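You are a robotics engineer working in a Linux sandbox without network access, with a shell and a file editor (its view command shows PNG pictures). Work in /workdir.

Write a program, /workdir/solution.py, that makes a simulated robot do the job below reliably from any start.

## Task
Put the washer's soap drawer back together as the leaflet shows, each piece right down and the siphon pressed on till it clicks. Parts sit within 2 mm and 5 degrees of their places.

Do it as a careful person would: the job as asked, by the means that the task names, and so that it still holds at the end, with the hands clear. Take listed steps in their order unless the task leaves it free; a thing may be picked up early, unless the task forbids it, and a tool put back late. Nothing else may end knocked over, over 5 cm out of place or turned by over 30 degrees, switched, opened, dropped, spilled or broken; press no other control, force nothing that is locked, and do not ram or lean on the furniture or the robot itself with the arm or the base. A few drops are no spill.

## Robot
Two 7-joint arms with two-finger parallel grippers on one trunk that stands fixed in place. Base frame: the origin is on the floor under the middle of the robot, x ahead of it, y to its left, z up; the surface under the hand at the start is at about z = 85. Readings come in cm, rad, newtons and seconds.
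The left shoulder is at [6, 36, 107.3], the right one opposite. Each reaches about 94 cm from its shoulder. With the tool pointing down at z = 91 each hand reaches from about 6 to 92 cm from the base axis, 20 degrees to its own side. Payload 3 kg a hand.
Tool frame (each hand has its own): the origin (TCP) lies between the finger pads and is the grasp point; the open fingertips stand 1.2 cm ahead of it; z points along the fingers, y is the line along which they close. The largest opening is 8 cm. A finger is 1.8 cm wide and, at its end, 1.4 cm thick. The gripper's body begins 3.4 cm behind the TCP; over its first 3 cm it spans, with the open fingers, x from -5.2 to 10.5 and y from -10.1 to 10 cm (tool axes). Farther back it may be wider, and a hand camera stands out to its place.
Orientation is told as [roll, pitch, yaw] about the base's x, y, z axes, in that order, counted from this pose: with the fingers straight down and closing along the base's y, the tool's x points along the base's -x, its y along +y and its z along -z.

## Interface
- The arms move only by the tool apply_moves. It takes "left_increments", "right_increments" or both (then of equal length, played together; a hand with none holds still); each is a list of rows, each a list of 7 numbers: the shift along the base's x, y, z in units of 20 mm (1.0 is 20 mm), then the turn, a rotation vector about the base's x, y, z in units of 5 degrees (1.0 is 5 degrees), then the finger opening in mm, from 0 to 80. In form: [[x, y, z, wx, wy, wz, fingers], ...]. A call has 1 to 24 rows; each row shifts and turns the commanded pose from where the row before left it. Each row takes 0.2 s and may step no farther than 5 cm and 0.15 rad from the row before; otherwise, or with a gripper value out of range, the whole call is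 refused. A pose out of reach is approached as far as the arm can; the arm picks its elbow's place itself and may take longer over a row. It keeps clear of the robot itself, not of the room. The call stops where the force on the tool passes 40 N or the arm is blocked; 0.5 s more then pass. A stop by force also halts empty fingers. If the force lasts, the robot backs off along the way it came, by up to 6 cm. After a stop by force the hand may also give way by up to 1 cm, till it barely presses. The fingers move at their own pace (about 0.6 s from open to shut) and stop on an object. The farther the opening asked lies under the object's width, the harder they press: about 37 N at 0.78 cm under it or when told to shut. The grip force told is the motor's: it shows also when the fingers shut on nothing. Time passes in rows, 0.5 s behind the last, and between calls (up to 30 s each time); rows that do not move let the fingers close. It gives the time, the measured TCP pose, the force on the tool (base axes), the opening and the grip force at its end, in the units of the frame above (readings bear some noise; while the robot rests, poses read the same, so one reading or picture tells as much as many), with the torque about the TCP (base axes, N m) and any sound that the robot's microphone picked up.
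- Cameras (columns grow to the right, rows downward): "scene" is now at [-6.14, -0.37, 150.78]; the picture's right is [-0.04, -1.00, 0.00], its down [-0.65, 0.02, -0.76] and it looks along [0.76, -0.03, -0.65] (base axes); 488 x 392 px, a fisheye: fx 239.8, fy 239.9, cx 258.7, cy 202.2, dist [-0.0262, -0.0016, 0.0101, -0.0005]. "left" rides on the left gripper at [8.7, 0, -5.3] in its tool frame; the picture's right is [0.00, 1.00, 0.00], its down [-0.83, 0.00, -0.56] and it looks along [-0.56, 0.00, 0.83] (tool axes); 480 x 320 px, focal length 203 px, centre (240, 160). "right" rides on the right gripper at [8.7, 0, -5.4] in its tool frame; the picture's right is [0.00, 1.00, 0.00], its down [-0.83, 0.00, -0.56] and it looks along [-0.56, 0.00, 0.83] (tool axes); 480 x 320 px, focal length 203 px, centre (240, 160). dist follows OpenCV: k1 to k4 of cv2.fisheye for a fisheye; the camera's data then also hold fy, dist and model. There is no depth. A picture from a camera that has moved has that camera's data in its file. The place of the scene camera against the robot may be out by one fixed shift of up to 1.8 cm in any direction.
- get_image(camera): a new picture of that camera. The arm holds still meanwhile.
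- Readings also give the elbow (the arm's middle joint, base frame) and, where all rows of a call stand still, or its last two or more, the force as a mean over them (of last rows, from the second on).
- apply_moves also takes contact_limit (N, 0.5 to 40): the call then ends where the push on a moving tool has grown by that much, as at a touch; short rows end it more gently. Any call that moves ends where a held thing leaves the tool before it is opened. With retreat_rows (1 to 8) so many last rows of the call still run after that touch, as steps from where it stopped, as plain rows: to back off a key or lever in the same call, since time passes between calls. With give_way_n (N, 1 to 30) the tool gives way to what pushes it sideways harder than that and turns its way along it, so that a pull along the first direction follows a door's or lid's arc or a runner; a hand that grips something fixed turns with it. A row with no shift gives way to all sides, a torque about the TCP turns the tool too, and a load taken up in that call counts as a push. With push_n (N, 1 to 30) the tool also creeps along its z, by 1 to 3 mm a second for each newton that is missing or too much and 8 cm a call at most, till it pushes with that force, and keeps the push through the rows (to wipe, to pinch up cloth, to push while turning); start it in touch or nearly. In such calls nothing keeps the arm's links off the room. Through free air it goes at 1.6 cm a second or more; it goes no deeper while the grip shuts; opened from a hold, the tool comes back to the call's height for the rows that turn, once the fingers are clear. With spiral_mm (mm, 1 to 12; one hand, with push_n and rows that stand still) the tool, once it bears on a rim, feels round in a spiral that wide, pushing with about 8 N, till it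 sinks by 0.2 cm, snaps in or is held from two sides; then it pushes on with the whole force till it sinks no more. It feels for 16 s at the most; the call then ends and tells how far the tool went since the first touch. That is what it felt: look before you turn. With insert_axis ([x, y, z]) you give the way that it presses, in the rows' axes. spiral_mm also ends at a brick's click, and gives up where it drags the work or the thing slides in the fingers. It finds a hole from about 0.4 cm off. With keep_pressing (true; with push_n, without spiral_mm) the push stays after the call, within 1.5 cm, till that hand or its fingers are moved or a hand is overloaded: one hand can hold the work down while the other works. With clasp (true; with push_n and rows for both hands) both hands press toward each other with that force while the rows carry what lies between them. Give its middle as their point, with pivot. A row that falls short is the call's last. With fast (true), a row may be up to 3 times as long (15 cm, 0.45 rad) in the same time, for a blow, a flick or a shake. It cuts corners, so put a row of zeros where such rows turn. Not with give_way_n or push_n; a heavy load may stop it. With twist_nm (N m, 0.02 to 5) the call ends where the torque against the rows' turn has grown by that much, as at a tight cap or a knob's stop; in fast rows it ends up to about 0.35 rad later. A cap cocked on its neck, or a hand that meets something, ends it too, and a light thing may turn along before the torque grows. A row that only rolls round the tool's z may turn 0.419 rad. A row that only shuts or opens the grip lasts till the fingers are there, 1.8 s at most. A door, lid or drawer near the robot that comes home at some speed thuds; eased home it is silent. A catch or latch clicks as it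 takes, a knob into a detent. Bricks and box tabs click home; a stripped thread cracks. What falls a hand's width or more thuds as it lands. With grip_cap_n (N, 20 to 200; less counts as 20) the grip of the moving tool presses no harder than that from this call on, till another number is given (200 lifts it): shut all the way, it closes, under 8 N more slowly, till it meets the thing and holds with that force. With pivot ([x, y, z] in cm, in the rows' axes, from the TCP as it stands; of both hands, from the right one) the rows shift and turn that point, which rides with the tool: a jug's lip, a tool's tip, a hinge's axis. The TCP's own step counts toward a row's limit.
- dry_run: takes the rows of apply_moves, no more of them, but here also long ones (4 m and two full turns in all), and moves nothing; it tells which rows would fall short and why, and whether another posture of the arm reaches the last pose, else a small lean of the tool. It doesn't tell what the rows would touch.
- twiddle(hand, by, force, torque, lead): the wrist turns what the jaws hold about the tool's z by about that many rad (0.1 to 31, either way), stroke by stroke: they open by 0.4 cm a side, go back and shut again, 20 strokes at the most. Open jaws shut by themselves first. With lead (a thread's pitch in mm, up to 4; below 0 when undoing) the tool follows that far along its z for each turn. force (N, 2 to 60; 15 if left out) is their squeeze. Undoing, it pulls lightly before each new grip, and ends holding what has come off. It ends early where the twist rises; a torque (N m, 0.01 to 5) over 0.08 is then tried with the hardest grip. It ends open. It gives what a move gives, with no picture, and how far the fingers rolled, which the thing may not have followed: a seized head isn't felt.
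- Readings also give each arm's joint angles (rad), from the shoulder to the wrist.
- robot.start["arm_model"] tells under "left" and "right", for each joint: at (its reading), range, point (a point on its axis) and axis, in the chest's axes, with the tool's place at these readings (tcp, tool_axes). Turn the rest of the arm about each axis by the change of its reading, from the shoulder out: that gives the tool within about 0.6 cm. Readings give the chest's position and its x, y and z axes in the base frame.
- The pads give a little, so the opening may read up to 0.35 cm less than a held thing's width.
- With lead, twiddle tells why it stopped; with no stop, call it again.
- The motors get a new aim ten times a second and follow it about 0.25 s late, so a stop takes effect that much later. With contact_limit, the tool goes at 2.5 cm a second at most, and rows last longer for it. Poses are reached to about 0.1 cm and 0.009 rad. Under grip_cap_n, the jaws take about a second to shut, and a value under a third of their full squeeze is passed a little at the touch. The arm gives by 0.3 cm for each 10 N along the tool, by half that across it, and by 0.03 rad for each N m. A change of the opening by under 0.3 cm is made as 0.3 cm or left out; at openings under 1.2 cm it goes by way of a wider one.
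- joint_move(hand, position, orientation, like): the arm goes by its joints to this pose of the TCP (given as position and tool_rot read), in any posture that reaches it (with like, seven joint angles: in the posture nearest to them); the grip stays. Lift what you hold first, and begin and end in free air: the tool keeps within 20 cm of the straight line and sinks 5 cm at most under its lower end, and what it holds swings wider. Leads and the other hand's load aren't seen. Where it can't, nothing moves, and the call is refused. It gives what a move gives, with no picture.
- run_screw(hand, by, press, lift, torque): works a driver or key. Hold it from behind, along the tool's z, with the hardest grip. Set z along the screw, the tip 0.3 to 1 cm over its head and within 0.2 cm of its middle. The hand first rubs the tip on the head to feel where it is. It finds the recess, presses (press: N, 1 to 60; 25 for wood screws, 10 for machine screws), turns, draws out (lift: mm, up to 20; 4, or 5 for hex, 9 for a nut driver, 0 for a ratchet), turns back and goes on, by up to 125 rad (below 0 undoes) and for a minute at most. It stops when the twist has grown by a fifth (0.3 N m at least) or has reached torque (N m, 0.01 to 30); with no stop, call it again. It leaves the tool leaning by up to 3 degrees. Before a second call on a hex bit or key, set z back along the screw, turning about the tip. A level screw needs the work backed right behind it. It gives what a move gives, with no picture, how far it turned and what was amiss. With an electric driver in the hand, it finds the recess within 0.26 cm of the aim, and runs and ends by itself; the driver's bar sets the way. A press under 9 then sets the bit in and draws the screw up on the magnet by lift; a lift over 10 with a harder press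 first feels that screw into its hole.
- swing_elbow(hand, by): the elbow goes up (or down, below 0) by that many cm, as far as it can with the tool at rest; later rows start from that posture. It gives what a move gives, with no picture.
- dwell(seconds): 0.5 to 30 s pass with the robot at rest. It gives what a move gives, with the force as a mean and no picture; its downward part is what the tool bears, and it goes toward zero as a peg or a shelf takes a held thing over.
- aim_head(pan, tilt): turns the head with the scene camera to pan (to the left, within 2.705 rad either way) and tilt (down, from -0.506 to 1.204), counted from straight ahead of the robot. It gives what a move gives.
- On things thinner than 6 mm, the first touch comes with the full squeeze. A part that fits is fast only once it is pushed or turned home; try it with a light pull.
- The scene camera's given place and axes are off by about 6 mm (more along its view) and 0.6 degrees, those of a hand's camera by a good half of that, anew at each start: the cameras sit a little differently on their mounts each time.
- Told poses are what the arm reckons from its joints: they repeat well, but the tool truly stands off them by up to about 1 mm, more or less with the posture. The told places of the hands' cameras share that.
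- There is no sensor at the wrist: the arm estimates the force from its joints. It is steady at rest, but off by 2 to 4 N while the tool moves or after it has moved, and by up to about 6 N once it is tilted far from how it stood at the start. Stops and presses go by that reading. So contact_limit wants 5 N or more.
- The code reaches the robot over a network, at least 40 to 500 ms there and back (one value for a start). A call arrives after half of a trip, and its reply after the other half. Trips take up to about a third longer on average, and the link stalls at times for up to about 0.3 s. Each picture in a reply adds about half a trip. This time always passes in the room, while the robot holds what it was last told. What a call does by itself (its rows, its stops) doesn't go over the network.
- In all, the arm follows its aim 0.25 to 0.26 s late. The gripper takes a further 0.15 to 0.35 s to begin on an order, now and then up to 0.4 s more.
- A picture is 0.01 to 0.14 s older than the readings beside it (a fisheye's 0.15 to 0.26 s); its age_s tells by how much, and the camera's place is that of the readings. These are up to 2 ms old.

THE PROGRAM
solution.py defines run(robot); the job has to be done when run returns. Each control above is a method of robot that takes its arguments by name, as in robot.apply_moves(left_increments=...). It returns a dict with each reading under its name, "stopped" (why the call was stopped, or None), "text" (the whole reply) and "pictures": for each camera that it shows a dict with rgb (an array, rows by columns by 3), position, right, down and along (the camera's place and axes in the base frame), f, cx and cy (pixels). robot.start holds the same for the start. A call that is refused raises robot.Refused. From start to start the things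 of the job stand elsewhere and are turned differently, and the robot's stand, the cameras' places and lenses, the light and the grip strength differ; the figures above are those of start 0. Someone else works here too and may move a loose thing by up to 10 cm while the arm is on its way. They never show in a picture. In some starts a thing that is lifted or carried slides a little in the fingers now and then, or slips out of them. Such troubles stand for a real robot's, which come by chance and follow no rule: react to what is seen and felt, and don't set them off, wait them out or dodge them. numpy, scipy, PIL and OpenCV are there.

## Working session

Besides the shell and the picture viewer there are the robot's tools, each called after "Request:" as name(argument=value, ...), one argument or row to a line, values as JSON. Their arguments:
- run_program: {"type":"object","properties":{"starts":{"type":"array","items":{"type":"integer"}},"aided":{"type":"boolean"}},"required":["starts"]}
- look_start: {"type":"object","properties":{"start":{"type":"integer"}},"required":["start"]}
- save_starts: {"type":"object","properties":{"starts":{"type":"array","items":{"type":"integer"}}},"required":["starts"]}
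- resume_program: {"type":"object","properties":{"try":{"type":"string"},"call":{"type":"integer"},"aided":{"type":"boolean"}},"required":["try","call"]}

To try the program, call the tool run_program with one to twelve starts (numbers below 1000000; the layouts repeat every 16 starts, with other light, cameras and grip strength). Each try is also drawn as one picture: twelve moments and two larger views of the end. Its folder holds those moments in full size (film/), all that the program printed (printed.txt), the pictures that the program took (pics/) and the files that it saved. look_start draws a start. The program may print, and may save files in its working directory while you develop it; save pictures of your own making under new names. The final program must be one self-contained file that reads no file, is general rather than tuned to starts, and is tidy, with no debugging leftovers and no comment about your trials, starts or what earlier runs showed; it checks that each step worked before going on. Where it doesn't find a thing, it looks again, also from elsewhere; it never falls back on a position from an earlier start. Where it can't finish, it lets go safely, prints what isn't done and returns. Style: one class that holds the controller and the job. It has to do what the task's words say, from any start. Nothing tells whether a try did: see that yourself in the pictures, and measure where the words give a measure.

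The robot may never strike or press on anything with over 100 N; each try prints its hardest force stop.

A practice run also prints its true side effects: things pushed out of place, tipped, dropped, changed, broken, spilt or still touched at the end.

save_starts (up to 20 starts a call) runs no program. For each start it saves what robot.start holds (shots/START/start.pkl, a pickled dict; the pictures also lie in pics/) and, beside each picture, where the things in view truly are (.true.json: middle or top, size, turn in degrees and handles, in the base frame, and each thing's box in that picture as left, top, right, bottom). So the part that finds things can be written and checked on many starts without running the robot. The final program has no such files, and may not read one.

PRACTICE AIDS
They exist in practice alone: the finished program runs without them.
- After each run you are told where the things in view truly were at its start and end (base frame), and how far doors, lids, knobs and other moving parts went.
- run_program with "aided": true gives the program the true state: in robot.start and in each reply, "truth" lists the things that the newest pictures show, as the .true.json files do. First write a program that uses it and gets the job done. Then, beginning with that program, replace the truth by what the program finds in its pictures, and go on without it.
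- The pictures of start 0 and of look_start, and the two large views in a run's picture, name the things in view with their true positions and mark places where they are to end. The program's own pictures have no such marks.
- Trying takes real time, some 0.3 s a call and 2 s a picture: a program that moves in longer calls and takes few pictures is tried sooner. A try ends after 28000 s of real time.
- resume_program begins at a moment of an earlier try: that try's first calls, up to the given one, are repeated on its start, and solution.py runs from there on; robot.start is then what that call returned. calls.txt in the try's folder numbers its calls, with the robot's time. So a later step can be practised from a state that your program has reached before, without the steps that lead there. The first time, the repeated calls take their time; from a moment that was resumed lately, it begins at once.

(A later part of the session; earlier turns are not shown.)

```bash
cd /workdir && ls && wc -l src/*.py && cat build.sh && cat src/a_geo.py
```

```text
base.py
build.sh
cal0.pkl
cal0.py
clean.py
dv.sh
e1.py
e2.py
e3.py
e4.py
e5.py
e6.py
ed.py
ev.sh
layouts.py
lg.py
meas.py
mont.py
pics
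rp.py
runs
shape.py
shots
solution.py
src
src_v012
src_v015
src_v016
start0
t1.py
t2.py
t3.py
t4.py
t5.py
t6.py
t7.py
t8.py
t_board.py
t_col.py
t_col2.py
t_div.py
t_drop.py
t_env.py
t_fall.py
t_ins.py
t_mat.py
t_nook.py
t_plan.py
t_push.py
t_search.py
t_seat.py
t_survey.py
t_why.py
truth_table.py
v
  411 src/a_geo.py
  330 src/b_see.py
  262 src/c_move.py
  625 src/d_job.py
  150 src/dev.py
 1778 total
#!/bin/bash
# ./build.sh [dev]  -> solution.py
cd /workdir
cat src/a_geo.py src/b_see.py src/c_move.py src/d_job.py > solution.py
cp solution.py clean.py
if [ "$1" = dev ]; then cat src/dev.py >> solution.py; echo "CHAOS = ${2:-0}" >> solution.py; fi
python3 -c "import ast;ast.parse(open('solution.py').read())" && wc -l solution.py
"""Puts a washer's soap drawer back together with two arms and their cameras.

Lengths are in cm and poses are 4 x 4 matrices. Every piece has a model made of convex solids,
with its origin at the middle of its foot and its axes as they lie in the finished drawer. The
models are fitted to the edges in the pictures, and they also keep the hands clear of things.
"""
from itertools import chain, islice, product
from types import SimpleNamespace as Record

import cv2
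import numpy as np
from scipy.ndimage import gaussian_filter, gaussian_filter1d
from scipy.spatial import ConvexHull
from scipy.spatial.transform import Rotation


# ---------------------------------------------------------------------------- geometry

X, Y, Z = np.eye(3)


def shift(x=0.0, y=0.0, z=0.0):
    pose = np.eye(4)
    pose[:3, 3] = x, y, z
    return pose


def twist(six):
    """The pose given by a shift and a rotation vector in rad."""
    pose = shift(*six[:3])
    pose[:3, :3] = cv2.Rodrigues(np.array(six[3:], float))[0]
    return pose


def turn(x=0.0, y=0.0, z=0.0):
    """The pose given by a rotation vector in degrees."""
    return twist(np.radians([0, 0, 0, x, y, z]))


def axes(y, z, origin=(0, 0, 0)):
    """The pose that has these y and z axes."""
    pose = shift(*origin)
    pose[:3, :3] = np.column_stack([np.cross(y, z), y, z])
    return pose


def inverse(pose):
    return np.linalg.inv(pose)


def carry(pose, points):
    return np.asarray(points, float) @ pose[:3, :3].T + pose[:3, 3]


def unit(vectors):
    return vectors / np.maximum(np.linalg.norm(vectors, axis=-1, keepdims=True), 1e-9)


def rotation_vector(pose):
    return Rotation.from_matrix(pose[:3, :3]).as_rotvec()


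def heading(vector):
    return np.degrees(np.arctan2(vector[1], vector[0]))


def wrapped(degrees):
    return (degrees + 180) % 360 - 180


def turn_about(point, x=0.0, y=0.0, z=0.0):
    return shift(*point) @ turn(x, y, z) @ shift(*np.negative(point))


def levelled(pose, height):
    """The pose of a thing that stands flat at this height."""
    return shift(*pose[:2, 3], height) @ turn(z=heading(pose[:3, 0]))


def half_turned(pose, middle):
    """The pose turned by 180 degrees about the vertical through a point of its own."""
    return turn_about(carry(pose, middle), z=180) @ pose


def backed_off(tool, distance):
    """A tool pose raised as nearly straight up as a thing between the fingers allows."""
    return shift(*distance * unit(Z - tool[2, 1] * tool[:3, 1])) @ tool


def ramp(value, low, high):
    return np.clip((value - low) / (high - low), 0, 1)


def spread(start, end, spacing=0.5):
    """Evenly spaced points on a line, and the line's direction at each."""
    start, end = np.array(start, float), np.array(end, float)
    count = max(1, round(np.linalg.norm(end - start) / spacing))
    points = start + (np.arange(count)[:, None] + 0.5) / count * (end - start)
    return points, np.tile(unit(end - start), (count, 1))


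def box(xs, ys, zs, bevel=0.0, pose=np.eye(4)):
    """A solid, given by its corners and by the pose that they are counted from."""
    corners = np.array(list(product(xs, ys, zs)), float)
    if bevel:
        inward = bevel * np.sign(corners.mean(0) - corners)
        corners = np.vstack([corners + inward * (1 - np.eye(3)[k]) for k in range(3)])
    return corners, pose


def ring(radius, z, count=24):
    angles = np.arange(count) * 2 * np.pi / count
    return np.column_stack([radius * np.cos(angles), radius * np.sin(angles), np.full(count, z)])


def rod(radius, low, high, bevel=0.08):
    rings = [ring(radius - bevel, low), ring(radius, low + bevel),
             ring(radius, high - bevel), ring(radius - bevel, high)]
    return np.vstack(rings), np.eye(4)


def boxes_round(solids):
    """The bounding boxes of solids, as their poses and their half sizes."""
    frames = [pose @ shift(*(points.min(0) + points.max(0)) / 2) for points, pose in solids]
    return np.array(frames), np.array([np.ptp(points, axis=0) / 2 for points, _ in solids])


def placed(pose, boxes):
    return pose @ boxes[0], boxes[1]


def joined(groups):
    groups = [(np.zeros((0, 4, 4)), np.zeros((0, 3)))] + list(groups)
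    return tuple(np.concatenate(column) for column in zip(*groups))


def clearance(first, second):
    """How far two sets of boxes are apart at least, by separating axes; below 0 they overlap."""
    (frames_a, half_a), (frames_b, half_b) = first, second
    if not len(half_a) or not len(half_b):
        return np.inf
    relative = np.linalg.inv(frames_a)[:, None] @ frames_b[None]
    rot, offset = relative[..., :3, :3], relative[..., :3, 3]
    by_a = abs(offset) - half_a[:, None] - np.einsum("nmij,mj->nmi", abs(rot), half_b)
    by_b = (abs(np.einsum("nmij,nmi->nmj", rot, offset)) - half_b[None]
            - np.einsum("nmij,ni->nmj", abs(rot), half_a))
    apart = np.maximum(by_a.max(2), by_b.max(2))
    a, b = np.nonzero(apart < 2.0)
    if len(a):
        rot, offset = rot[a, b], offset[a, b]
        lines = np.cross(np.eye(3)[None, :, None], rot.transpose(0, 2, 1)[:, None])
        lines = lines.reshape(-1, 9, 3)
        length = np.linalg.norm(lines, axis=2)
        by_edges = (abs(lines @ offset[..., None]) - abs(lines) @ half_a[a, :, None]
                    - abs(lines @ rot) @ half_b[b, :, None])[..., 0] / np.maximum(length, 1e-6)
        apart[a, b] = np.maximum(apart[a, b], np.where(length > 0.01, by_edges, -np.inf).max(1))
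    return apart.min()


def in_the_way(boxes, eye, points, beyond=False):
    """Which rays from the eye meet a box before their point, or also beyond it."""
    rays = (points - eye).astype(np.float32)
    end = np.inf if beyond else 1 - 0.25 / np.linalg.norm(rays, axis=1)
    met = np.zeros(len(points), bool)
    for frame, half in zip(*boxes):
        rot = frame[:3, :3].astype(np.float32)
        start = (eye - frame[:3, 3]) @ rot
        pace = 1 / (rot.T @ rays.T + 1e-12)
        middle, span = -start[:, None] * pace, half[:, None] * abs(pace)
        enter, leave = (middle - span).max(0), (middle + span).min(0)
        met |= (enter < leave) & (enter < end) & (leave > 0)
    return met


def pierces(hulls, eye, points):
    """Which endless rays from the eye through the points meet one of these convex solids."""
    met = np.zeros(len(points), bool)
    for planes in hulls:
        pace = (points - eye) @ planes[:, :3].T
        at = -(planes[:, :3] @ eye + planes[:, 3]) / np.where(pace == 0, 1e-12, pace)
        enter = np.where(pace < 0, at, 0).max(1)
        met |= enter < np.where(pace >= 0, at, np.inf).min(1)
    return met


# ---------------------------------------------------------------------------- models

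# The robot: the side of each arm, and the hand in its tool frame.
SIDES = {"left": 1, "right": -1}
OTHER = {"left": "right", "right": "left"}
DOWN = turn(y=180)
FINGER = boxes_round([box((-0.9, 0.9), (0, 1.45), (-0.5, 1.2)), box((-1, 1), (0.8, 2.05), (-1.4, -0.5)),
                      box((-1.1, 1.1), (1, 2.65), (-3.6, -1.4))])
PALM = boxes_round([box((-2, 2), (-9.4, 9.4), (-4.6, -3.45)), box((-2.3, 2.3), (-10.1, 10.1), (-10.5, -4.4)),
                    box((-1.25, 1.25), (-1.5, 1.5), (-1.25, 1.25), pose=shift(9.2, 0, -6.6) @ turn(y=-34)),
                    box((2, 8.5), (-1.4, 1.4), (-10, -7)), box((-5.3, -2), (-2, 2), (-8.2, -4.2)),
                    box((-4.6, 4.6), (-4.6, 4.6), (-27, -9.5)), box((4, 9.5), (-4, 4), (-19, -12.5))])
WIDE_OPEN, NEARLY_SHUT = 8.0, 1.3
FINGERTIP = box((-0.9, 0.9), (0, 1.45), (0, 1.2))[0]


def fingers(gap):
    return joined(placed(turn(z=way) @ shift(y=gap / 2), FINGER) for way in (0, 180))


def hand_boxes(pose, gap):
    return placed(pose, joined([fingers(gap), PALM]))


def model(colour, solids, rests, lines=(), hole=None, bulk=None, grasps=(), **more):
    """A thing's solids and the points on its edges, each with the normals of its two faces.

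    rests: the ways it can lie, each a turn and the height of its most telling cross section.
    lines: thin marks on it, each from a point to a point, and 1 if light or -1 if dark.
    hole: the middle, radius and depth of a round hole through a plate.
    bulk: the solids that stand for it when room is reckoned, if not its own.
    """
    hulls, edges = [], []
    for points, _ in solids:
        hull = ConvexHull(points)
        hulls.append(np.unique(hull.equations.round(6), axis=0))
        for face, neighbours in enumerate(hull.neighbors):
            for other in neighbours[neighbours > face]:
                normals = hull.equations[[face, other], :3]
                if normals[0] @ normals[1] < 0.9999:
                    ends = points[np.intersect1d(hull.simplices[face], hull.simplices[other])]
                    if np.linalg.norm(ends[0] - ends[1]) > 0.19:
                        edges += [(*spot, normals, False) for spot in zip(*spread(*ends))]
    if hole:
        middle, radius, depth = hole
        for way, up in product(ring(1.0, 0.0), (-1, 1)):
            edges.append((middle + radius * way + up * depth / 2 * Z, np.cross(Z, way),
                          np.array([-way, up * Z]), True))
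    points, along, normals, inner = map(np.array, zip(*edges))
    marks = [(*spot, sign) for start, end, sign in lines for spot in zip(*spread(start, end, 0.4))]
    boxes, corners = boxes_round(bulk or solids), np.vstack([corners for corners, _ in solids])
    return Record(colour=colour, hulls=hulls, boxes=boxes, rests=rests, corners=corners,
                  middle=(corners.min(0) + corners.max(0)) / 2,
                  points=points, along=along, normals=normals, inner=inner,
                  marks=[np.array(column) for column in zip(*marks)],
                  grasps=[grasp for grasp in grasps if grasp.width < WIDE_OPEN - 0.5
                          and clearance(placed(grasp.pose, PALM), boxes) > 0.4], **more)


def pinches(tip, closing, approach, width, leans, cost=0.0, final=False, on_ground=False):
    """Grasps whose fingertips reach to tip, leaning about the closing line, both ways round.

    final: the piece can be fitted when held so. on_ground: the fingertips may touch the table."""
    grasps = []
    for lean, way in product(leans, (1, -1)):
        base = axes(way * np.array(closing), approach, tip)
        sin, cos = np.sin(np.radians(lean)), np.cos(np.radians(lean))
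        pose = base @ shift(-0.35 * sin, 0, -1.2 * cos - 0.9 * abs(sin)) @ turn(y=lean)
        grasps.append(Record(pose=pose, width=width, final=final, on_ground=on_ground, cost=cost, becomes=None))
    return grasps


def askew(grasps, axis, angles):
    """Grasps for tight places: turned about an axis, so that the jaws swing the piece into line."""
    return [Record(pose=turn_about(carry(grasp.pose, 0.35 * Z), *way * angle * axis) @ grasp.pose,
                   width=grasp.width / np.cos(np.radians(angle)) + 1.8 * np.tan(np.radians(angle)),
                   final=False, on_ground=grasp.on_ground, cost=grasp.cost + 2 + angle / 10, becomes=grasp)
            for grasp, angle, way in product(grasps, angles, (1, -1))]


LEANS = (0, -10, 10, -20, 20, -30, 30)
WIDE_LEANS = (0, -15, 15, -30, 30, -42, 42)
FEW_LEANS = (0, -25, 25)


def rim_pinches(rim, normal, width):
    """Grasps by the faces of a flat piece, from points of its rim that come with the way out there."""
    grasps = []
    for (edge, out), depth in product(rim, (1.4, 0.8)):
        straight = pinches(edge - depth * out, normal, -out, width, WIDE_LEANS, 3.5 - 1.5 * depth, final=out[2] > 0)
        grasps += straight + askew(straight[:2], np.cross(out, normal), (20, 40))
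    return grasps


def plate(colour, width, slot, holder):
    grasps = pinches((0, 0, 4.9), Y, -Z, 0.3, LEANS, final=True)
    for side in (1, -1):
        grasps += pinches((0, 0.1 * side, 1.3), X, side * Y, width, (0,), on_ground=True)
        for z, closing, across in ((2.2, X, width), (3.3, Z, 6.6)):
            for leans, cost in (((0,), 2), ((-18, 18), 4), ((-32, 32), 7)):
                straight = pinches((0, 0.1 * side, z), closing, side * Y, across, leans, cost, on_ground=True)
                grasps += straight + askew(straight, Y, (15, 30))
    rim = [((0, 0, 6.6), Z)] + [((x, 0, 0), -Z) for x in (-1.3, 1.3)]
    rim += [((side * width / 2, 0, z), side * X) for side, z in product((1, -1), (0.9, 3.5))]
    grasps += rim_pinches(rim, Y, 0.3)
    return model(colour, [box((-width / 2, width / 2), (-0.15, 0.15), (0, 4.45)),
                          box((-1.08, 1.08), (-0.15, 0.15), (4.45, 6.6))],
                 rests=[(turn(x=90), 0.25)], grasps=grasps, seat=shift(*slot, 0.4), entry=4.6,
                 arrivals=[turn(), turn(z=180)], holder=shift(*holder, 0))


def siphon():
    """When it lies, its x axis is taken to point down."""
    grasps = pinches((0, 0, 5.1), Y, -Z, 1.4, WIDE_LEANS[:5], final=True)
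    for z, width, cost in ((1.1, 1.8, 0), (2.4, 1.8, 1), (5.7, 1.4, 1)):
        straight = pinches((0.65, 0, z), Y, X, width, WIDE_LEANS, cost)
        straight += pinches((0.3, 0, z), Y, X, width, (0,), cost + 1.5)
        grasps += straight + askew(straight, X, (15, 30, 45))
        for roll in (turn(z=-8), turn(z=8)):
            grasps += pinches(carry(roll, (0.38, 0, z)), roll[:3, 1], roll[:3, 0], width, WIDE_LEANS[:5], cost + 2)
    grasps += pinches((0.2, 0, 3.4), Z, X, 6.8, WIDE_LEANS, cost=1)
    parts = (0.88, 0, 3.4), (0.68, 3.3, 6.8)
    bulk = [box((-0.95 * radius, 0.95 * radius), (-0.4 * radius, 0.4 * radius), (low, high), pose=turn(z=spin))
            for (radius, low, high), spin in product(parts, (0, 60, 120))]
    return model("blue", [rod(*part) for part in parts], [(turn(y=90), 0.9), (turn(), 3.0)], bulk=bulk,
                 grasps=grasps, seat=shift(3.0, -7.2, 0.6), entry=3.0,
                 arrivals=[turn(z=spin) for spin in range(0, 360, 15)])


def cover():
    """It may arrive with its near edge first, and fall flat when let go."""
    grasps = pinches((0, 2.2, 1.1), X, -Z, 0.8, LEANS, final=True)
    grasps += pinches((0, 2.25, 1.35), Y, -Z, 3.3, LEANS, cost=1.5)
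    for y in (-3.2, 3.2):
        grasps += pinches((0, y, 0.15), X, -Z, 5.1, LEANS, cost=2)
        for roll in (turn(y=-22), turn(y=22)):
            grasps += pinches(carry(shift(0, y, 0.45) @ roll, 0.85 * Z), roll[:3, 0], roll[:3, 2], 4.8,
                              WIDE_LEANS[:5], cost=2, on_ground=True)
    rim = [((2.55 * side, y, 0.45), side * X) for side, y in product((1, -1), (-3.3, 0, 3.3))]
    rim += [((x, 4.75 * side, 0.45), side * Y) for side, x in product((1, -1), (-1.5, 1.5))]
    grasps += rim_pinches(rim, Z, 0.75)
    solids = [box((-2.55, 2.55), (-4.75, 4.75), (0.62, 0.84)), box((-1.9, 1.9), (-3.9, 4.3), (0, 0.62)),
              box((-2.23, 2.23), (-3.8, 4.5), (0.2, 0.62)), box((-1.68, 1.68), (-4.55, 4.75), (0.2, 0.62)),
              box((-0.4, 0.4), (0.6, 3.9), (0.8, 2.47), bevel=0.08)]
    rests = [(turn(), 0.8), (turn(y=180 - 37), 1.5), (turn(y=180 + 37), 1.5), (turn(x=197), 1.5)]
    return model("blue", solids, rests, hole=(np.array([0, -1.96, 0.73]), 0.83, 0.22),
                 grasps=grasps, seat=shift(3.0, -5.22, 4.38), entry=2.4,
                 arrivals=[turn_about((-2.3, 0, 0.62), y=-tilt) for tilt in (0, 4, 7, 10)])


def front():
    grasps = []
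    for x in (0, -1.2, 1.2, -2.5, 2.5, -4.5, 4.5):
        straight = pinches((x, 0, 5.6), Y, -Z, 1.6, LEANS, cost=abs(x) / 3, final=True)
        shallow = pinches((x, 0, 6.05), Y, -Z, 1.6, (0,), cost=abs(x) / 3 + 1, final=True)
        grasps += straight + shallow + askew(straight[:2], X, (8,)) + askew(shallow, X, (15, 22))
    for x in (-4.5, -2.0, 2.0, 4.5):
        grasps += pinches((x, 0.6, 3.5), Z, Y, 7.0, FEW_LEANS, cost=abs(x) / 4)
        grasps += pinches((x, -0.9, 3.5), Z, -Y, 7.0, FEW_LEANS, cost=abs(x) / 4)
        grasps += pinches((x, 0, 1.7), Y, Z, 1.6, FEW_LEANS, cost=2)
    solids = [box((-6.8, 6.8), (-0.8, 0.8), (0, 7), bevel=0.22),
              box((-6.6, -5.6), (-1.5, -0.7), (0, 5)), box((5.6, 6.6), (-1.5, -0.7), (0, 5)),
              box((-6.6, 6.6), (-1.5, -0.7), (4.85, 5.2))]
    return model("white", solids, [(turn(), 6.5), (turn(x=90), 2.0), (turn(x=-90), 1.4)],
                 grasps=grasps, seat=shift(0, 10.85, 0.15), entry=4.85, arrivals=[turn()])


def shell():
    solids = [box((x - 0.1, x + 0.1), (-9.8, 9.8), (0.13, 5)) for x in (-5.37, 0.6, 5.37)]
    solids += [box((-5.4, 5.4), (-9.98, -9.8), (0.13, 5)), box((-6.09, 6.09), (9.8, 9.98), (0.15, 4.93)),
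               box((-5.3, 5.3), (-9.8, 9.8), (0.15, 0.38)), box((2.6, 3.4), (-7.6, -6.8), (0.3, 3.5))]
    lines = [((x - 0.65, y, 0.4), (x + 0.65, y, 0.4), -1) for x, y in ((3.0, 4.98), (-2.4, 4.34), (-2.4, 3.65))]
    lines.append(((0.56, -9, 4.97), (0.56, 9, 4.97), 1))
    ribs = [box((x - 0.25, x + 0.25), (y - 0.55, y + 0.55), (0.3, 4.8))
            for x, y in ((-5.05, -3.5), (0.25, -3.5), (0.95, 0), (5.05, 0))]
    return model("white", solids, [(turn(), 4.9)], lines, bulk=solids + ribs)


MODELS = {
    "mat": model("green", [box((-9.3, 9.3), (-27.8, 27.8), (-0.05, 0))], [(turn(), 0.02)]),
    "shell": shell(),
    "gate": plate("blue", 5.5, slot=(-2.4, -3.5), holder=(-5.2, 15.5)),
    "divider": plate("grey", 4.35, slot=(3.0, 0.0), holder=(3.3, 15.5)),
    "siphon": siphon(),
    "cover": cover(),
    "front": front(),
}
ORDER = ("gate", "divider", "siphon", "cover", "front")

# The workplace, counted from the middle of the kit board's mat.
TABLE_HEIGHT = 85.0
BOARD_HEIGHT = 1.1
PASSING_HEIGHT = 8.5
CARRYING_HEIGHTS = (2.2, 3.6, 7.1)
GROUND = boxes_round([box((-60, 60), (-90, 90), (-9, -BOARD_HEIGHT)),
                      box((-9.5, 9.5), (-28, 28), (-9, 0))])
LEAFLET = boxes_round([box((0, 0.6), (-7, 35), (0, 30.6), pose=shift(10.3, 0, -1.1) @ turn(y=14.8)),
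                       box((10.2, 22.5), (-7, 35), (-1.1, -0.7))])
HOLDERS = boxes_round([box((x - 1.7, x + 1.7), (15.5 + y - 0.35, 15.5 + y + 0.35), (0, 1.4))
                       for x, y in product((-5.2, 3.3), (-0.55, 0.55))])
KEEP_OUT = boxes_round([box((26, 60), (-90, 90), (-2, 60)),      # shelf and machines along the wall
                        box((21.4, 26), (-45, -22), (-2, 16)),    # the cleaner
                        box((19.4, 22), (-45, -22), (-2, 6)),     # its knobs
                        box((21.4, 26), (-16.5, 90), (5, 36)),    # the press, and all behind the leaflet
                        box((19.8, 26), (-19, -7), (-2, 2.3)),    # the press's foot
                        box((-2, 29), (-2.2, 2.2), (-2.2, 2.2),   # the press's lever
                            pose=shift(13, -16, 36.4) @ turn(y=39)),
                        box((16, 60), (-90, -45), (-2, 23)),      # till
                        box((-9, 4), (-90, -45), (-2, 2)),        # button tray
                        box((-8, -1), (30.7, 43.5), (-2, 3.2)),   # brush
                        box((-10, 60), (48, 90), (-2, 4)),        # soap and scale
                        box((16, 60), (37, 90), (-2, 20))])       # printer

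HOVER = 6.5        # how far short of a grasp the hand stops to look
LOOKING_GAP = 4.0  # the least opening with which the fingers leave the view free
FULL_PUSH = 31.0   # newtons
WOUND_SHOULDER = 1.65, 2.5  # rad of the first joint, past which an empty and a laden arm are unwound
GLIMPSED, FOUND, SURE = 0.2, 0.35, 0.6  # shares of a thing's outline that the pictures bear out
HANDOVER_COST, FAILURE_COST = 4.0, 2.0
AMISS = 0.5  # how far from its seat a piece has to be seen for the pictures to be sure of it
NUDGES = ((0, 0), (0, -0.13), (0, 0.13), (-0.15, 0), (0.15, 0), *product((-0.15, 0.15), (-0.13, 0.13)),
          (0, -0.25), (0, 0.25), (-0.28, 0), (0.28, 0))  # tried in turn where a piece catches
MISHAPS_PER_HOLD = MISSES_PER_PLACE = 3
STEPS_PER_PIECE = 36
```

```bash
cd /workdir && cat src/d_job.py | head -420
```

```text
    # ------------------------------------------------------------------------ finding things

    def middle(self, name):
        return carry(self.places[name], MODELS[name].middle)

    def note(self, name, pose):
        """Keeps a thing's pose. What sits in the drawer goes with it."""
        if name == "shell" and self.done:
            moved = pose @ inverse(self.places[name])
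            self.places.update({piece: moved @ self.places[piece] for piece in self.done})
        if name == "siphon" and abs(pose[2, 2]) < 0.9:
            pose = pose @ turn(z=heading(-pose[2, :2]))
        self.places[name] = pose

    def find_mat(self, view):
        """Finds the kit board's mat roughly, in one picture; returns whether it is there."""
        rough = self.candidates("mat", [view], (65, 0), (42, 60), [TABLE_HEIGHT + BOARD_HEIGHT], range(-24, 25, 4), 2)
        pose, agreement = self.best_fit("mat", rough, [view], (2, 2, 0.01, 1e-4, 1e-4, 0.1))
        if agreement > GLIMPSED:
            self.places["mat"] = pose
        return agreement > GLIMPSED

    def find_board(self):
        """Draws the hands back, and finds the kit board with the scene camera and then with a hand's."""
        for hand, side in SIDES.items():
            x, y, z = self.aim[hand][:3, 3]
            self.move(hand, shift(min(x, 44), y, max(z, 110)) @ DOWN)
            self.move(hand, shift(40, 38 * side, max(z, 110)) @ DOWN)
        for pan, tilt in ((0, 0.72), (0.3, 0.6), (-0.3, 0.6), (0, 0.95)):
            self.robot.aim_head(pan=pan, tilt=tilt)
            self.state = self.robot.dwell(seconds=0.5)
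            for hand, side in reversed(SIDES.items()) if self.find_mat(self.take_view("scene")) else ():
                for view in self.look_round(hand, carry(self.places["mat"], (-1, 13 * side, 2)), 1, (32, 36), room=7):
                    self.balance_colours([view])
                    if self.find_mat(view):
                        return
        raise RuntimeError("the kit board is not in sight")

    def find_shell(self, views):
        mat = self.places["mat"]
        yaws = heading(mat[:3, 0]) + np.arange(-40, 41, 5)
        rough = self.candidates("shell", views, mat[:2, 3], (24, 30), [mat[2, 3]], yaws, 3)
        pose, agreement = self.best_fit("shell", rough, views, (1.5, 1.5, 0.5, 0.003, 0.003, 0.1))
        if agreement < 0.15:
            raise RuntimeError("the drawer's shell is not in sight")
        self.note("shell", pose)

    def follow_shell(self, views, guesses=()):
        """Fits the shell anew, since it slides easily, together with other things; returns their poses."""
        flat = levelled(self.places["shell"], self.places["mat"][2, 3])
        shell, *poses = self.refine([self.guess("shell", flat, (0.3, 0.3, 0.07, 0.002, 0.002, 0.03)), *guesses],
                                    views, (7, 4, 3, 2), view_play=0.08)
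        if self.agreement("shell", shell, views) < FOUND:
            self.find_shell(self.look_round(views[-1].camera, self.middle("shell"), 4, (28, 34)))
            raise RuntimeError("the drawer's shell was not where it had been")
        self.note("shell", shell)
        return poses

    def spot(self, name, views, middle, extent, likely=()):
        """The best pose for a piece round a point, or among likely poses, and its agreement."""
        floors, own_middle = self.places["mat"][2, 3] - np.array([0, BOARD_HEIGHT]), MODELS[name].middle
        play = 0.7, 0.7, 0.4, 0.1, 0.1, 0.15
        rough = self.candidates(name, views, middle[:2], extent, floors, range(0, 360, 15), 2)
        rough += [half_turned(pose, own_middle) for pose in rough]
        pose, agreement = self.best_fit(name, [*likely, *rough], views, play, outline_wanted=60)
        if agreement < GLIMPSED:
            return pose, agreement
        near = [pose @ shift(*way * 0.7 * axis) for way, axis in product((1, -1), (X, Y, Z))]
        near += [pose @ turn_about(own_middle, *180 * axis) for axis in (X, Y, Z)]
        return self.best_fit(name, [pose, *near], views, play, outline_wanted=60)

    def survey(self, distances):
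        """Finds all things, and learns how the cameras sit on the hands."""
        self.places, views = {}, []
        self.find_board()
        for hand, side in SIDES.items():
            seen = self.look_round(hand, carry(self.places["mat"], (-1, 13 * side, 2)), 3, distances + 6, room=3.5)
            seen += self.look_round(hand, carry(self.places["mat"], (0, 0, 3)), 3, distances, room=3.5)
            if len(seen) < 3:
                raise RuntimeError(f"the {hand} hand has no place to look from")
            self.balance_colours(seen)
            views += seen
        self.places["mat"], = self.refine([self.guess("mat", self.places["mat"], (1, 1, 0.5, 0.001, 0.001, 0.02))],
                                          views, (10, 6))
        self.find_shell(views)
        self.calibrate(views)
        if min(self.agreement(name, pose, views) for name, pose in self.places.items()) < GLIMPSED:
            raise RuntimeError("the pictures do not agree with one another")
        for name in ("front", "mat", "gate", "divider", "cover", "siphon"):
            mat = self.places["mat"]
            if name == "mat":  # once more, since the front may have passed for one of its ends
                pose, agreement = self.best_fit(name, [mat @ shift(y=y) for y in range(-8, 9)], views,
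                                                (0.1, 0.5, 0.01, 1e-4, 1e-4, 0.003), reaches=(6, 3))
            elif hasattr(MODELS[name], "holder"):
                pose, agreement = self.best_fit(name, [mat @ MODELS[name].holder], views,
                                                (0.3, 0.1, 0.05, 0.02, 0.005, 0.02), reaches=(4, 3, 2))
            else:
                pose, agreement = self.spot(name, views, mat[:3, 3], (26, 44))
            if agreement > FOUND:
                self.note(name, pose)
        self.calibrate(views)

    def calibrate(self, views):
        """Fits all things and the cameras' mounts together."""
        guesses = [self.guess(name, levelled(pose, pose[2, 3]), (0.5, 0.5, 0.5, 0.001, 0.001, 0.03))
                   if name in ("mat", "shell") else self.guess(name, pose, (0.3, 0.3, 0.2, 0.05, 0.05, 0.05))
                   for name, pose in self.places.items()]
        for guess, pose in zip(guesses, self.refine(guesses, views, (7, 5, 3, 2), view_play=0.05, calibrate=True)):
            self.note(guess.name, pose)

    def search(self, name):
        """Looks for a piece where it was last, and then all over the workplace. The longer it
        takes, the poorer a likeness will do."""
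        mat, thing = self.places["mat"], MODELS[name]
        areas = [carry(mat, (x, y, 1)) for x, y in ((0, -22), (0, 22), (0, 0), (-20, -15), (-20, 15), (-5, -40))]
        if name in self.last_seen:
            last = np.r_[min(self.last_seen[name][0], mat[0, 3] + 8), self.last_seen[name][1], mat[2, 3] + 1]
            areas = [last] + sorted(areas, key=lambda area: np.linalg.norm(area - last))
        likely = [self.seat(name)] + ([mat @ thing.holder] if hasattr(thing, "holder") else [])
        best = None, 0.0
        for looks, (distances, area) in enumerate(product(((26, 32), (19, 23)), areas)):
            hand = "left" if area[1] > mat[1, 3] else "right"
            views = self.look_round(hand, area, 4, distances)
            if self.missed("shell", views):
                self.find_shell(self.look_round(hand, self.middle("shell"), 4, (28, 34)))
            if len(views) > 1:
                found = self.spot(name, views, area, (20, 20), likely + self.tumbled(name, views, area))
                best = max(best, found, key=lambda entry: entry[1])
            if best[1] > max(SURE - 0.04 * looks, FOUND):
                return self.note(name, best[0])
        raise LookupError(f"the {name} is not to be found")

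    def missed(self, name, views):
        """Whether the views should show a thing well, and do not."""
        pose = self.places[name]
        return (sum(len(self.outline(view, name, pose)[0]) for view in views) > 25
                and self.best_fit(name, [pose], views, (0.15, 0.15, 0.1, 0.01, 0.01, 0.02))[1] < GLIMPSED)

    # ------------------------------------------------------------------------ planning

    def seat(self, name):
        return self.places["shell"] @ MODELS[name].seat

    def stance(self, hand, name, pose, grasp, obstacles, plays=(0.8, 0.45)):
        """What it costs to have the hand on a piece that rests at pose, and the opening to use.

        plays: the room to leave between each finger and the piece, in the order of choice."""
        best, tool = (np.inf, None), pose @ grasp.pose
        reserve = 0.3 * self.reserve if self.load(hand) else self.reserve
        if tool[2, 2] > -0.6 or self.strain(hand, tool, reserve) == np.inf:
            return best
        hover = backed_off(tool, HOVER)
        load = name and Record(name=name, grasp=grasp)
        above = [hover, self.lifted(hover, grasp.width), self.lifted(tool, grasp.width, load)]
        strain = max(self.strain(hand, other, reserve) for other in [tool] + above)
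        if strain == np.inf:
            return best
        strain += 2 * ramp(SIDES[hand] * (self.places["mat"] - tool)[1, 3], 5, 25)
        overhead = joined([hand_boxes(other, max(grasp.width + 1.6, LOOKING_GAP)) for other in above]
                          + [self.forearm(hand, other) for other in (tool, above[-1])])
        room_overhead = clearance(overhead, obstacles) - 0.6
        for price, play in enumerate(plays):
            opening = float(np.clip(grasp.width + 2 * play, NEARLY_SHUT, WIDE_OPEN))
            if clearance(hand_boxes(tool, opening), self.ground()) > (-0.3 if grasp.on_ground else 0.02):
                hands = joined(hand_boxes(backed_off(tool, back), opening) for back in (0, 1.5, 3.5))
                room = min(clearance(hands, obstacles), room_overhead)
                if room > 0.15 * reserve:
                    best = min(best, (strain + price + 2 * ramp(room, 1.0, 0.1), opening))
            if best[0] < strain + 1:
                break
        return best

    def seating(self, hand, name, grasp):
        """The cheapest way to bring a piece home with this grasp: the cost, the arrival and the opening."""
        best = np.inf, None, None
        if grasp.final:
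            obstacles, seat = self.obstacles([name]), self.seat(name)
            for arrival in sorted(MODELS[name].arrivals, key=lambda a: self.strain(hand, seat @ a @ grasp.pose))[:6]:
                cost, opening = self.stance(hand, name, seat @ arrival, grasp, obstacles, plays=(0.6, 0.25))
                cost += 250 * (1 - arrival[2, 2])
                if cost < best[0]:
                    best = cost, arrival, opening
        return best

    def meeting(self, name, grasps):
        """Where the hands best hold a piece together with these grasps: the cost and its pose."""
        left, right = grasps["left"].pose, grasps["right"].pose
        across = left[:3, 2] - right[:3, 2]
        if np.linalg.norm(across) < 0.5 or clearance(*(hand_boxes(grasp.pose, min(grasp.width + 1.8, WIDE_OPEN))
                                                       for grasp in grasps.values())) < 0.4:
            return np.inf, None
        down = left[:3, 2] + right[:3, 2]
        down = unit(down) if np.linalg.norm(down) > 0.1 else left[:3, 0]
        own = axes(-unit(across), unit(np.cross(across, np.cross(-down, across))), (left + right)[:3, 3] / 2)
        x, y, z = self.places["mat"][:3, 3]
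        spot = (max(x - 20, 50), np.clip(0, y - 10, y + 10)) if x > 63 else (54, y - 22)
        best, others = (np.inf, None), joined([self.obstacles([name]), self.ground()])
        for rise, yaw, roll in product((4, 7, 11, 17), (0, -25, 25), (0, -40, 40, -90, 90, 180)):
            pose = shift(*spot, z + rise) @ turn(z=yaw) @ turn(y=roll) @ inverse(own)
            cost = abs(yaw) / 50 + (rise - 4) / 4 + sum(self.strain(hand, pose @ grasps[hand].pose) for hand in SIDES)
            if cost < best[0] and all(clearance(self.body(pose @ grasp.pose, WIDE_OPEN, Record(name=name, grasp=grasp)),
                                                others) > 2 for grasp in grasps.values()):
                best = cost, pose
        return best

    def endings(self, name):
        """For each hand, the grasps that bring a piece home, each with its cost, cheapest first."""
        endings = {hand: [(grasp.cost + self.seating(hand, name, grasp)[0], grasp) for grasp in MODELS[name].grasps]
                   for hand in SIDES}
        return {hand: sorted((entry for entry in entries if entry[0] < np.inf), key=lambda entry: entry[0])
                for hand, entries in endings.items()}

    def handing(self, hand, name, grasp, endings):
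        """The cheapest way home by way of the other hand: the cost, its grasp and where they meet."""
        best = np.inf, None, None
        for ending, second in endings[OTHER[hand]]:
            ending += HANDOVER_COST + FAILURE_COST * self.failed.count((OTHER[hand], id(second)))
            if ending < best[0]:
                cost, pose = self.meeting(name, {hand: grasp, OTHER[hand]: second})
                if ending + cost < best[0]:
                    best = ending + cost, second, pose
        return best

    def takings(self, name, pose, without=()):
        """The ways to take a piece up from a pose, cheapest first."""
        obstacles, ways = self.obstacles([name, *without]), []
        for hand, grasp in product(SIDES, MODELS[name].grasps):
            cost, opening = self.stance(hand, name, pose, grasp, obstacles)
            swung = pose @ grasp.pose @ inverse((grasp.becomes or grasp).pose)
            if cost < np.inf and (not grasp.becomes or clearance(placed(swung, MODELS[name].boxes), obstacles) > -0.2):
                cost += grasp.cost + FAILURE_COST * self.failed.count((hand, id(grasp)))
                ways.append(Record(cost=cost, name=name, hand=hand, grasp=grasp, opening=opening))
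        return sorted(ways, key=lambda way: way.cost)

    def route(self, name, pose, endings, without=()):
        """The way to take a piece up from which it is best brought home, or None."""
        best = np.inf, None
        for way in self.takings(name, pose, without):
            if way.cost < best[0]:
                hold = way.grasp.becomes or way.grasp
                onward = min([cost - hold.cost for cost, grasp in endings[way.hand] if grasp is hold], default=np.inf)
                if min(onward, best[0] - way.cost) > HANDOVER_COST + 2:
                    onward = min(onward, self.handing(way.hand, name, hold, endings)[0])
                if way.cost + onward < best[0]:
                    best = way.cost + onward, way
        return best[1]

    def touches(self, name, slide):
        """Random poses that set a fingertip to a piece to slide it: behind it, or pressed on it."""
        pose, middle, dice = self.places[name], self.middle(name), np.random.default_rng(0)
        points, ahead, across = carry(pose, MODELS[name].points) - middle, unit(slide), unit(np.cross(Z, slide))
        top, height = points[:, 2].max(), np.ptp(points[:, 2])
        draggable = height < 3 and (name != "siphon" or np.linalg.norm(np.cross(slide, pose[:3, 2])) < 2.8)
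        for _ in range(2500):
            pressed, aside = draggable and (height < 0.8 or dice.random() < 0.4), 0.7 * dice.choice(points)
            lean, roll = dice.uniform((-45, -15), (45, 0)) / (1 + pressed)
            tool, opening = turn(z=dice.uniform(0, 360)) @ turn(x=roll) @ turn(y=lean) @ DOWN, dice.choice((NEARLY_SHUT, 4.5, 8))
            tip = carry(tool @ shift(y=opening / 2), FINGERTIP)
            spot, depth = aside, 0.0
            if not pressed:
                rear = (points[abs((points - aside) @ across) < 1.5] @ ahead).min()
                spot = aside + (rear - np.ptp(tip @ ahead) / 2 - 0.4 - aside @ ahead) * ahead
                depth = dice.uniform(max(height - 1.5, min(height - 0.35, 0.6)), height - 0.35)
            spot = np.r_[(middle + spot - tip.mean(0))[:2], middle[2] + top - depth - tip[:, 2].min()]
            yield Record(pose=shift(*spot) @ tool, width=float(opening), on_ground=False, pressed=pressed,
                         rise=depth + 0.5, cost=pressed + abs(aside @ across))

    def pushing(self, name, slide):
        """The best touch to slide a piece by so much, with its hand, or None. The hand comes down
        where the slide ends, and reaches back over the piece."""
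        best, obstacles, everything = (np.inf, None), self.obstacles([name]), self.obstacles()
        steps = spread(0 * slide, slide, 0.8)[0]
        for touch in self.touches(name, slide):
            start = hand_boxes(touch.pose, touch.width)
            if clearance(start, self.ground()) > 0.1 and clearance(start, obstacles if touch.pressed else everything) > 0.3:
                room = clearance(joined(placed(shift(*step + rise * Z), start)
                                        for step, rise in product(steps, (0, touch.rise))), obstacles)
                for hand in SIDES if room > 0.3 else ():
                    cost = touch.cost + 2 * ramp(room, 1.5, 0.3) + self.strain(hand, shift(z=touch.rise) @ touch.pose)
                    if cost < best[0]:
                        cost += self.stance(hand, None, shift(*slide), touch, obstacles, plays=(0,))[0]
                    if cost < best[0]:
                        best = cost, Record(name=name, hand=hand, touch=touch, slide=slide)
        return best[1]

    def sliding(self, name):
        """A way to slide a piece to where it can be taken, or else has more room; or None."""
        pose, boxes, obstacles, slides = self.places[name], MODELS[name].boxes, self.obstacles([name]), []
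        barriers = joined([obstacles, placed(shift(z=-0.5), self.ground())])
        start = clearance(placed(pose, boxes), obstacles)
        for angle, length in product(range(0, 360, 30), (2.7, 5, 9)):
            slide = carry(turn(z=angle), length * X)
            on_the_way = [placed(shift(*step) @ pose, boxes) for step in (*spread(0 * slide, slide)[0], slide)]
            if clearance(joined(on_the_way), barriers) > min(start - 0.1, 0.1):
                gain = min(clearance(on_the_way[-1], obstacles), 8) - start - 0.2 * slide[0]
                gain += 8 * bool(self.takings(name, shift(*slide) @ pose))
                slides += [(gain - FAILURE_COST * self.failed.count((name, *slide)), slide)] * int(gain > 0)
        ways = (self.pushing(name, slide) for _, slide in sorted(slides, key=lambda entry: -entry[0]))
        return next(filter(None, ways), None)

    def resting_places(self, hand, name, grasp):
        """Where the held piece can be laid on the free table, each with the opening to let it go."""
        thing, mat, pose = MODELS[name], self.places["mat"], self.places[name]
        rest = max((rest for rest, _ in thing.rests), key=lambda rest: rest[2, :3] @ pose[2, :3])
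        settled = twist([0, 0, 0, *Rotation.align_vectors([Z], [pose[:3, :3] @ rest[2, :3]])[0].as_rotvec()]) @ pose
        obstacles, places = self.obstacles([name]), []
        for lying, y, yaw in product((settled, pose), (22, 8, -8), sorted(range(-180, 180, 30), key=abs)):
            foot = [*carry(lying, thing.middle)[:2], carry(lying, thing.corners)[:, 2].min()]
            place = mat @ shift(-20, y * SIDES[hand], -BOARD_HEIGHT) @ turn(z=yaw) @ shift(*np.negative(foot)) @ lying
            if clearance(placed(place, thing.boxes), obstacles) > 4 and (lying is settled or not places):
                cost, opening = self.stance(hand, name, shift(z=0.3) @ place, grasp, obstacles)
                if cost < np.inf:
                    places.append((place, opening))
        return places

    # ------------------------------------------------------------------------ handling

    def shut_on(self, hand, name, grasp):
        """Shuts the fingers; returns the hold if their gap shows that they have the piece as intended.

        The jaws centre the piece, but leave it as it lay between them."""
        off = inverse(self.places[name] @ grasp.pose) @ self.tool(hand)
        room_to_swing, grasp = shift(z=0.4 * bool(grasp.becomes)), grasp.becomes or grasp
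        made = grasp.pose @ twist((off[0, 3], 0, off[2, 3], 0, rotation_vector(off)[1], 0))
        self.set_fingers(hand, 0.0)
        self.play(hand, [room_to_swing @ self.aim[hand]] * 3)
        if not -min(0.45, 0.6 * grasp.width) < self.gap(hand) - grasp.width < 0.3:
            return None
        return Record(name=name, hand=hand, grasp=Record(**{**vars(grasp), "pose": made}), mishaps=0)

    def check_scene(self, name, view):
        """Finds a piece exactly, from over it, and makes sure that nothing near it has been moved."""
        pose, agreement = self.best_fit(name, [self.places[name]], [view], (0.2, 0.2, 0.04, 0.01, 0.01, 0.03),
                                        reaches=(6, 4, 3, 2))
        moved = [other for other in ORDER if other not in (name, *self.done) and self.doubted.count(other) < 2
                 and np.linalg.norm(self.middle(other) - self.middle(name)) < 22 and self.missed(other, [view])]
        self.doubted += moved
        if agreement < FOUND:
            moved.append(name)
        for piece in moved:
            self.lose(piece)
        if moved:
            raise RuntimeError(f"not where it was: {', '.join(moved)}")
        self.places[name] = pose

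    def pick(self, way):
        name, hand, grasp = way.name, way.hand, way.grasp
        self.failed.append((hand, id(grasp)))
        self.park(OTHER[hand])
        self.set_fingers(hand, max(way.opening, LOOKING_GAP))
        self.go(hand, backed_off(self.places[name] @ grasp.pose, HOVER))
        self.check_scene(name, self.take_view(hand))
        goal = self.places[name] @ grasp.pose
        self.set_fingers(hand, way.opening)
        self.move(hand, backed_off(goal, HOVER - 1))
        if not self.feel(hand, backed_off(goal, 1.5), step=0.5):
            self.feel(hand, backed_off(goal, -0.3 * grasp.on_ground), step=0.3)
        if np.linalg.norm((self.tool(hand) - goal)[:3, 3]) < 0.5:
            if grasp.on_ground:  # fingertips that bear on the table would jam
                self.move(hand, shift(z=0.03) @ self.tool(hand))
            self.held = self.shut_on(hand, name, grasp)
        if not self.held:
            self.set_fingers(hand, way.opening)
            self.move(hand, backed_off(self.aim[hand], HOVER))
            self.lose(name)
            self.misses.append(name)
            raise RuntimeError(f"the fingers missed the {name}")
        self.failed.pop()
        self.misses.clear()
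        self.move(hand, shift(z=2.0) @ self.aim[hand], step=1.0)

    def slide(self, way):
        """Pushes or drags a piece a short way over the table. Where it ends has to be seen anew."""
        name, hand, touch, along = way.name, way.hand, way.touch, shift(*way.slide)
        over = shift(z=touch.rise) @ touch.pose
        self.failed.append((name, *way.slide))
        self.misses.clear()
        self.park(OTHER[hand])
        self.set_fingers(hand, touch.width)
        self.go(hand, along @ shift(z=HOVER) @ touch.pose)
        if not any(self.feel(hand, pose, step=0.5) for pose in (along @ over, over, touch.pose)) or touch.pressed:
            guard = {"push_n": 8} if touch.pressed else {"contact_limit": 12}
            self.play(hand, self.between(hand, self.aim[hand], along @ self.aim[hand], 0.4), **guard)
        self.places[name] = along @ self.places[name]
        self.lose(name)
        self.move(hand, shift(z=touch.rise) @ self.aim[hand], step=1.0)
        self.move(hand, along @ over, step=1.5)

    def let_go(self, opening):
        """Opens the fingers round the piece and draws the hand off upward."""
        hand, self.held = self.held.hand, None
        self.set_fingers(hand, opening)
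        self.move(hand, backed_off(self.aim[hand], 3.5), step=1.0)

    def lay_aside(self, endings=None):
        """Lays the held piece on the table; given its endings, so that it can be taken home from there."""
        name, hand, grasp = self.held.name, self.held.hand, self.held.grasp
        self.park(OTHER[hand])
        places = self.resting_places(hand, name, grasp)
        for place, opening in chain((entry for entry in places if endings and self.route(name, entry[0], endings)),
                                    places):
            if self.travel(hand, shift(z=2.0) @ place @ grasp.pose):
                self.feel(hand, shift(z=-1.0) @ place @ grasp.pose, step=0.25, limit=6)
                self.let_go(opening)
                self.lose(name)
                return
        raise RuntimeError(f"there is no place to lay the {name} down")

    def measure_hold(self, views, with_shell):
        """Finds how the piece sits between the fingers, and where the shell is, in the same views."""
        name, grasp, tool = self.held.name, self.held.grasp, self.tool(self.held.hand)
        wobble = 0.008 if grasp.width < 2 else 0.04
        firm, loose = (0.15, 0.08, 0.15, wobble, 0.006, wobble), (0.5, 0.08, 0.5, wobble, 0.12, wobble)
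        pose, agreement = self.best_fit(name, [tool @ inverse(grasp.pose)], views, firm, tool)
        slides = product((0, -0.6, 0.6), (0, 0.9), (0, -12, 12, -30, 30)) if agreement < SURE else [(0, 0, 0)]
        slid, better = self.best_fit(name, [tool @ shift(x, 0, z) @ turn(y=lean) @ inverse(grasp.pose)
                                            for x, z, lean in slides], views, loose, tool)
        pose, agreement, play = (slid, better, loose) if better > agreement + 0.06 else (pose, agreement, firm)
        if agreement < FOUND:
```

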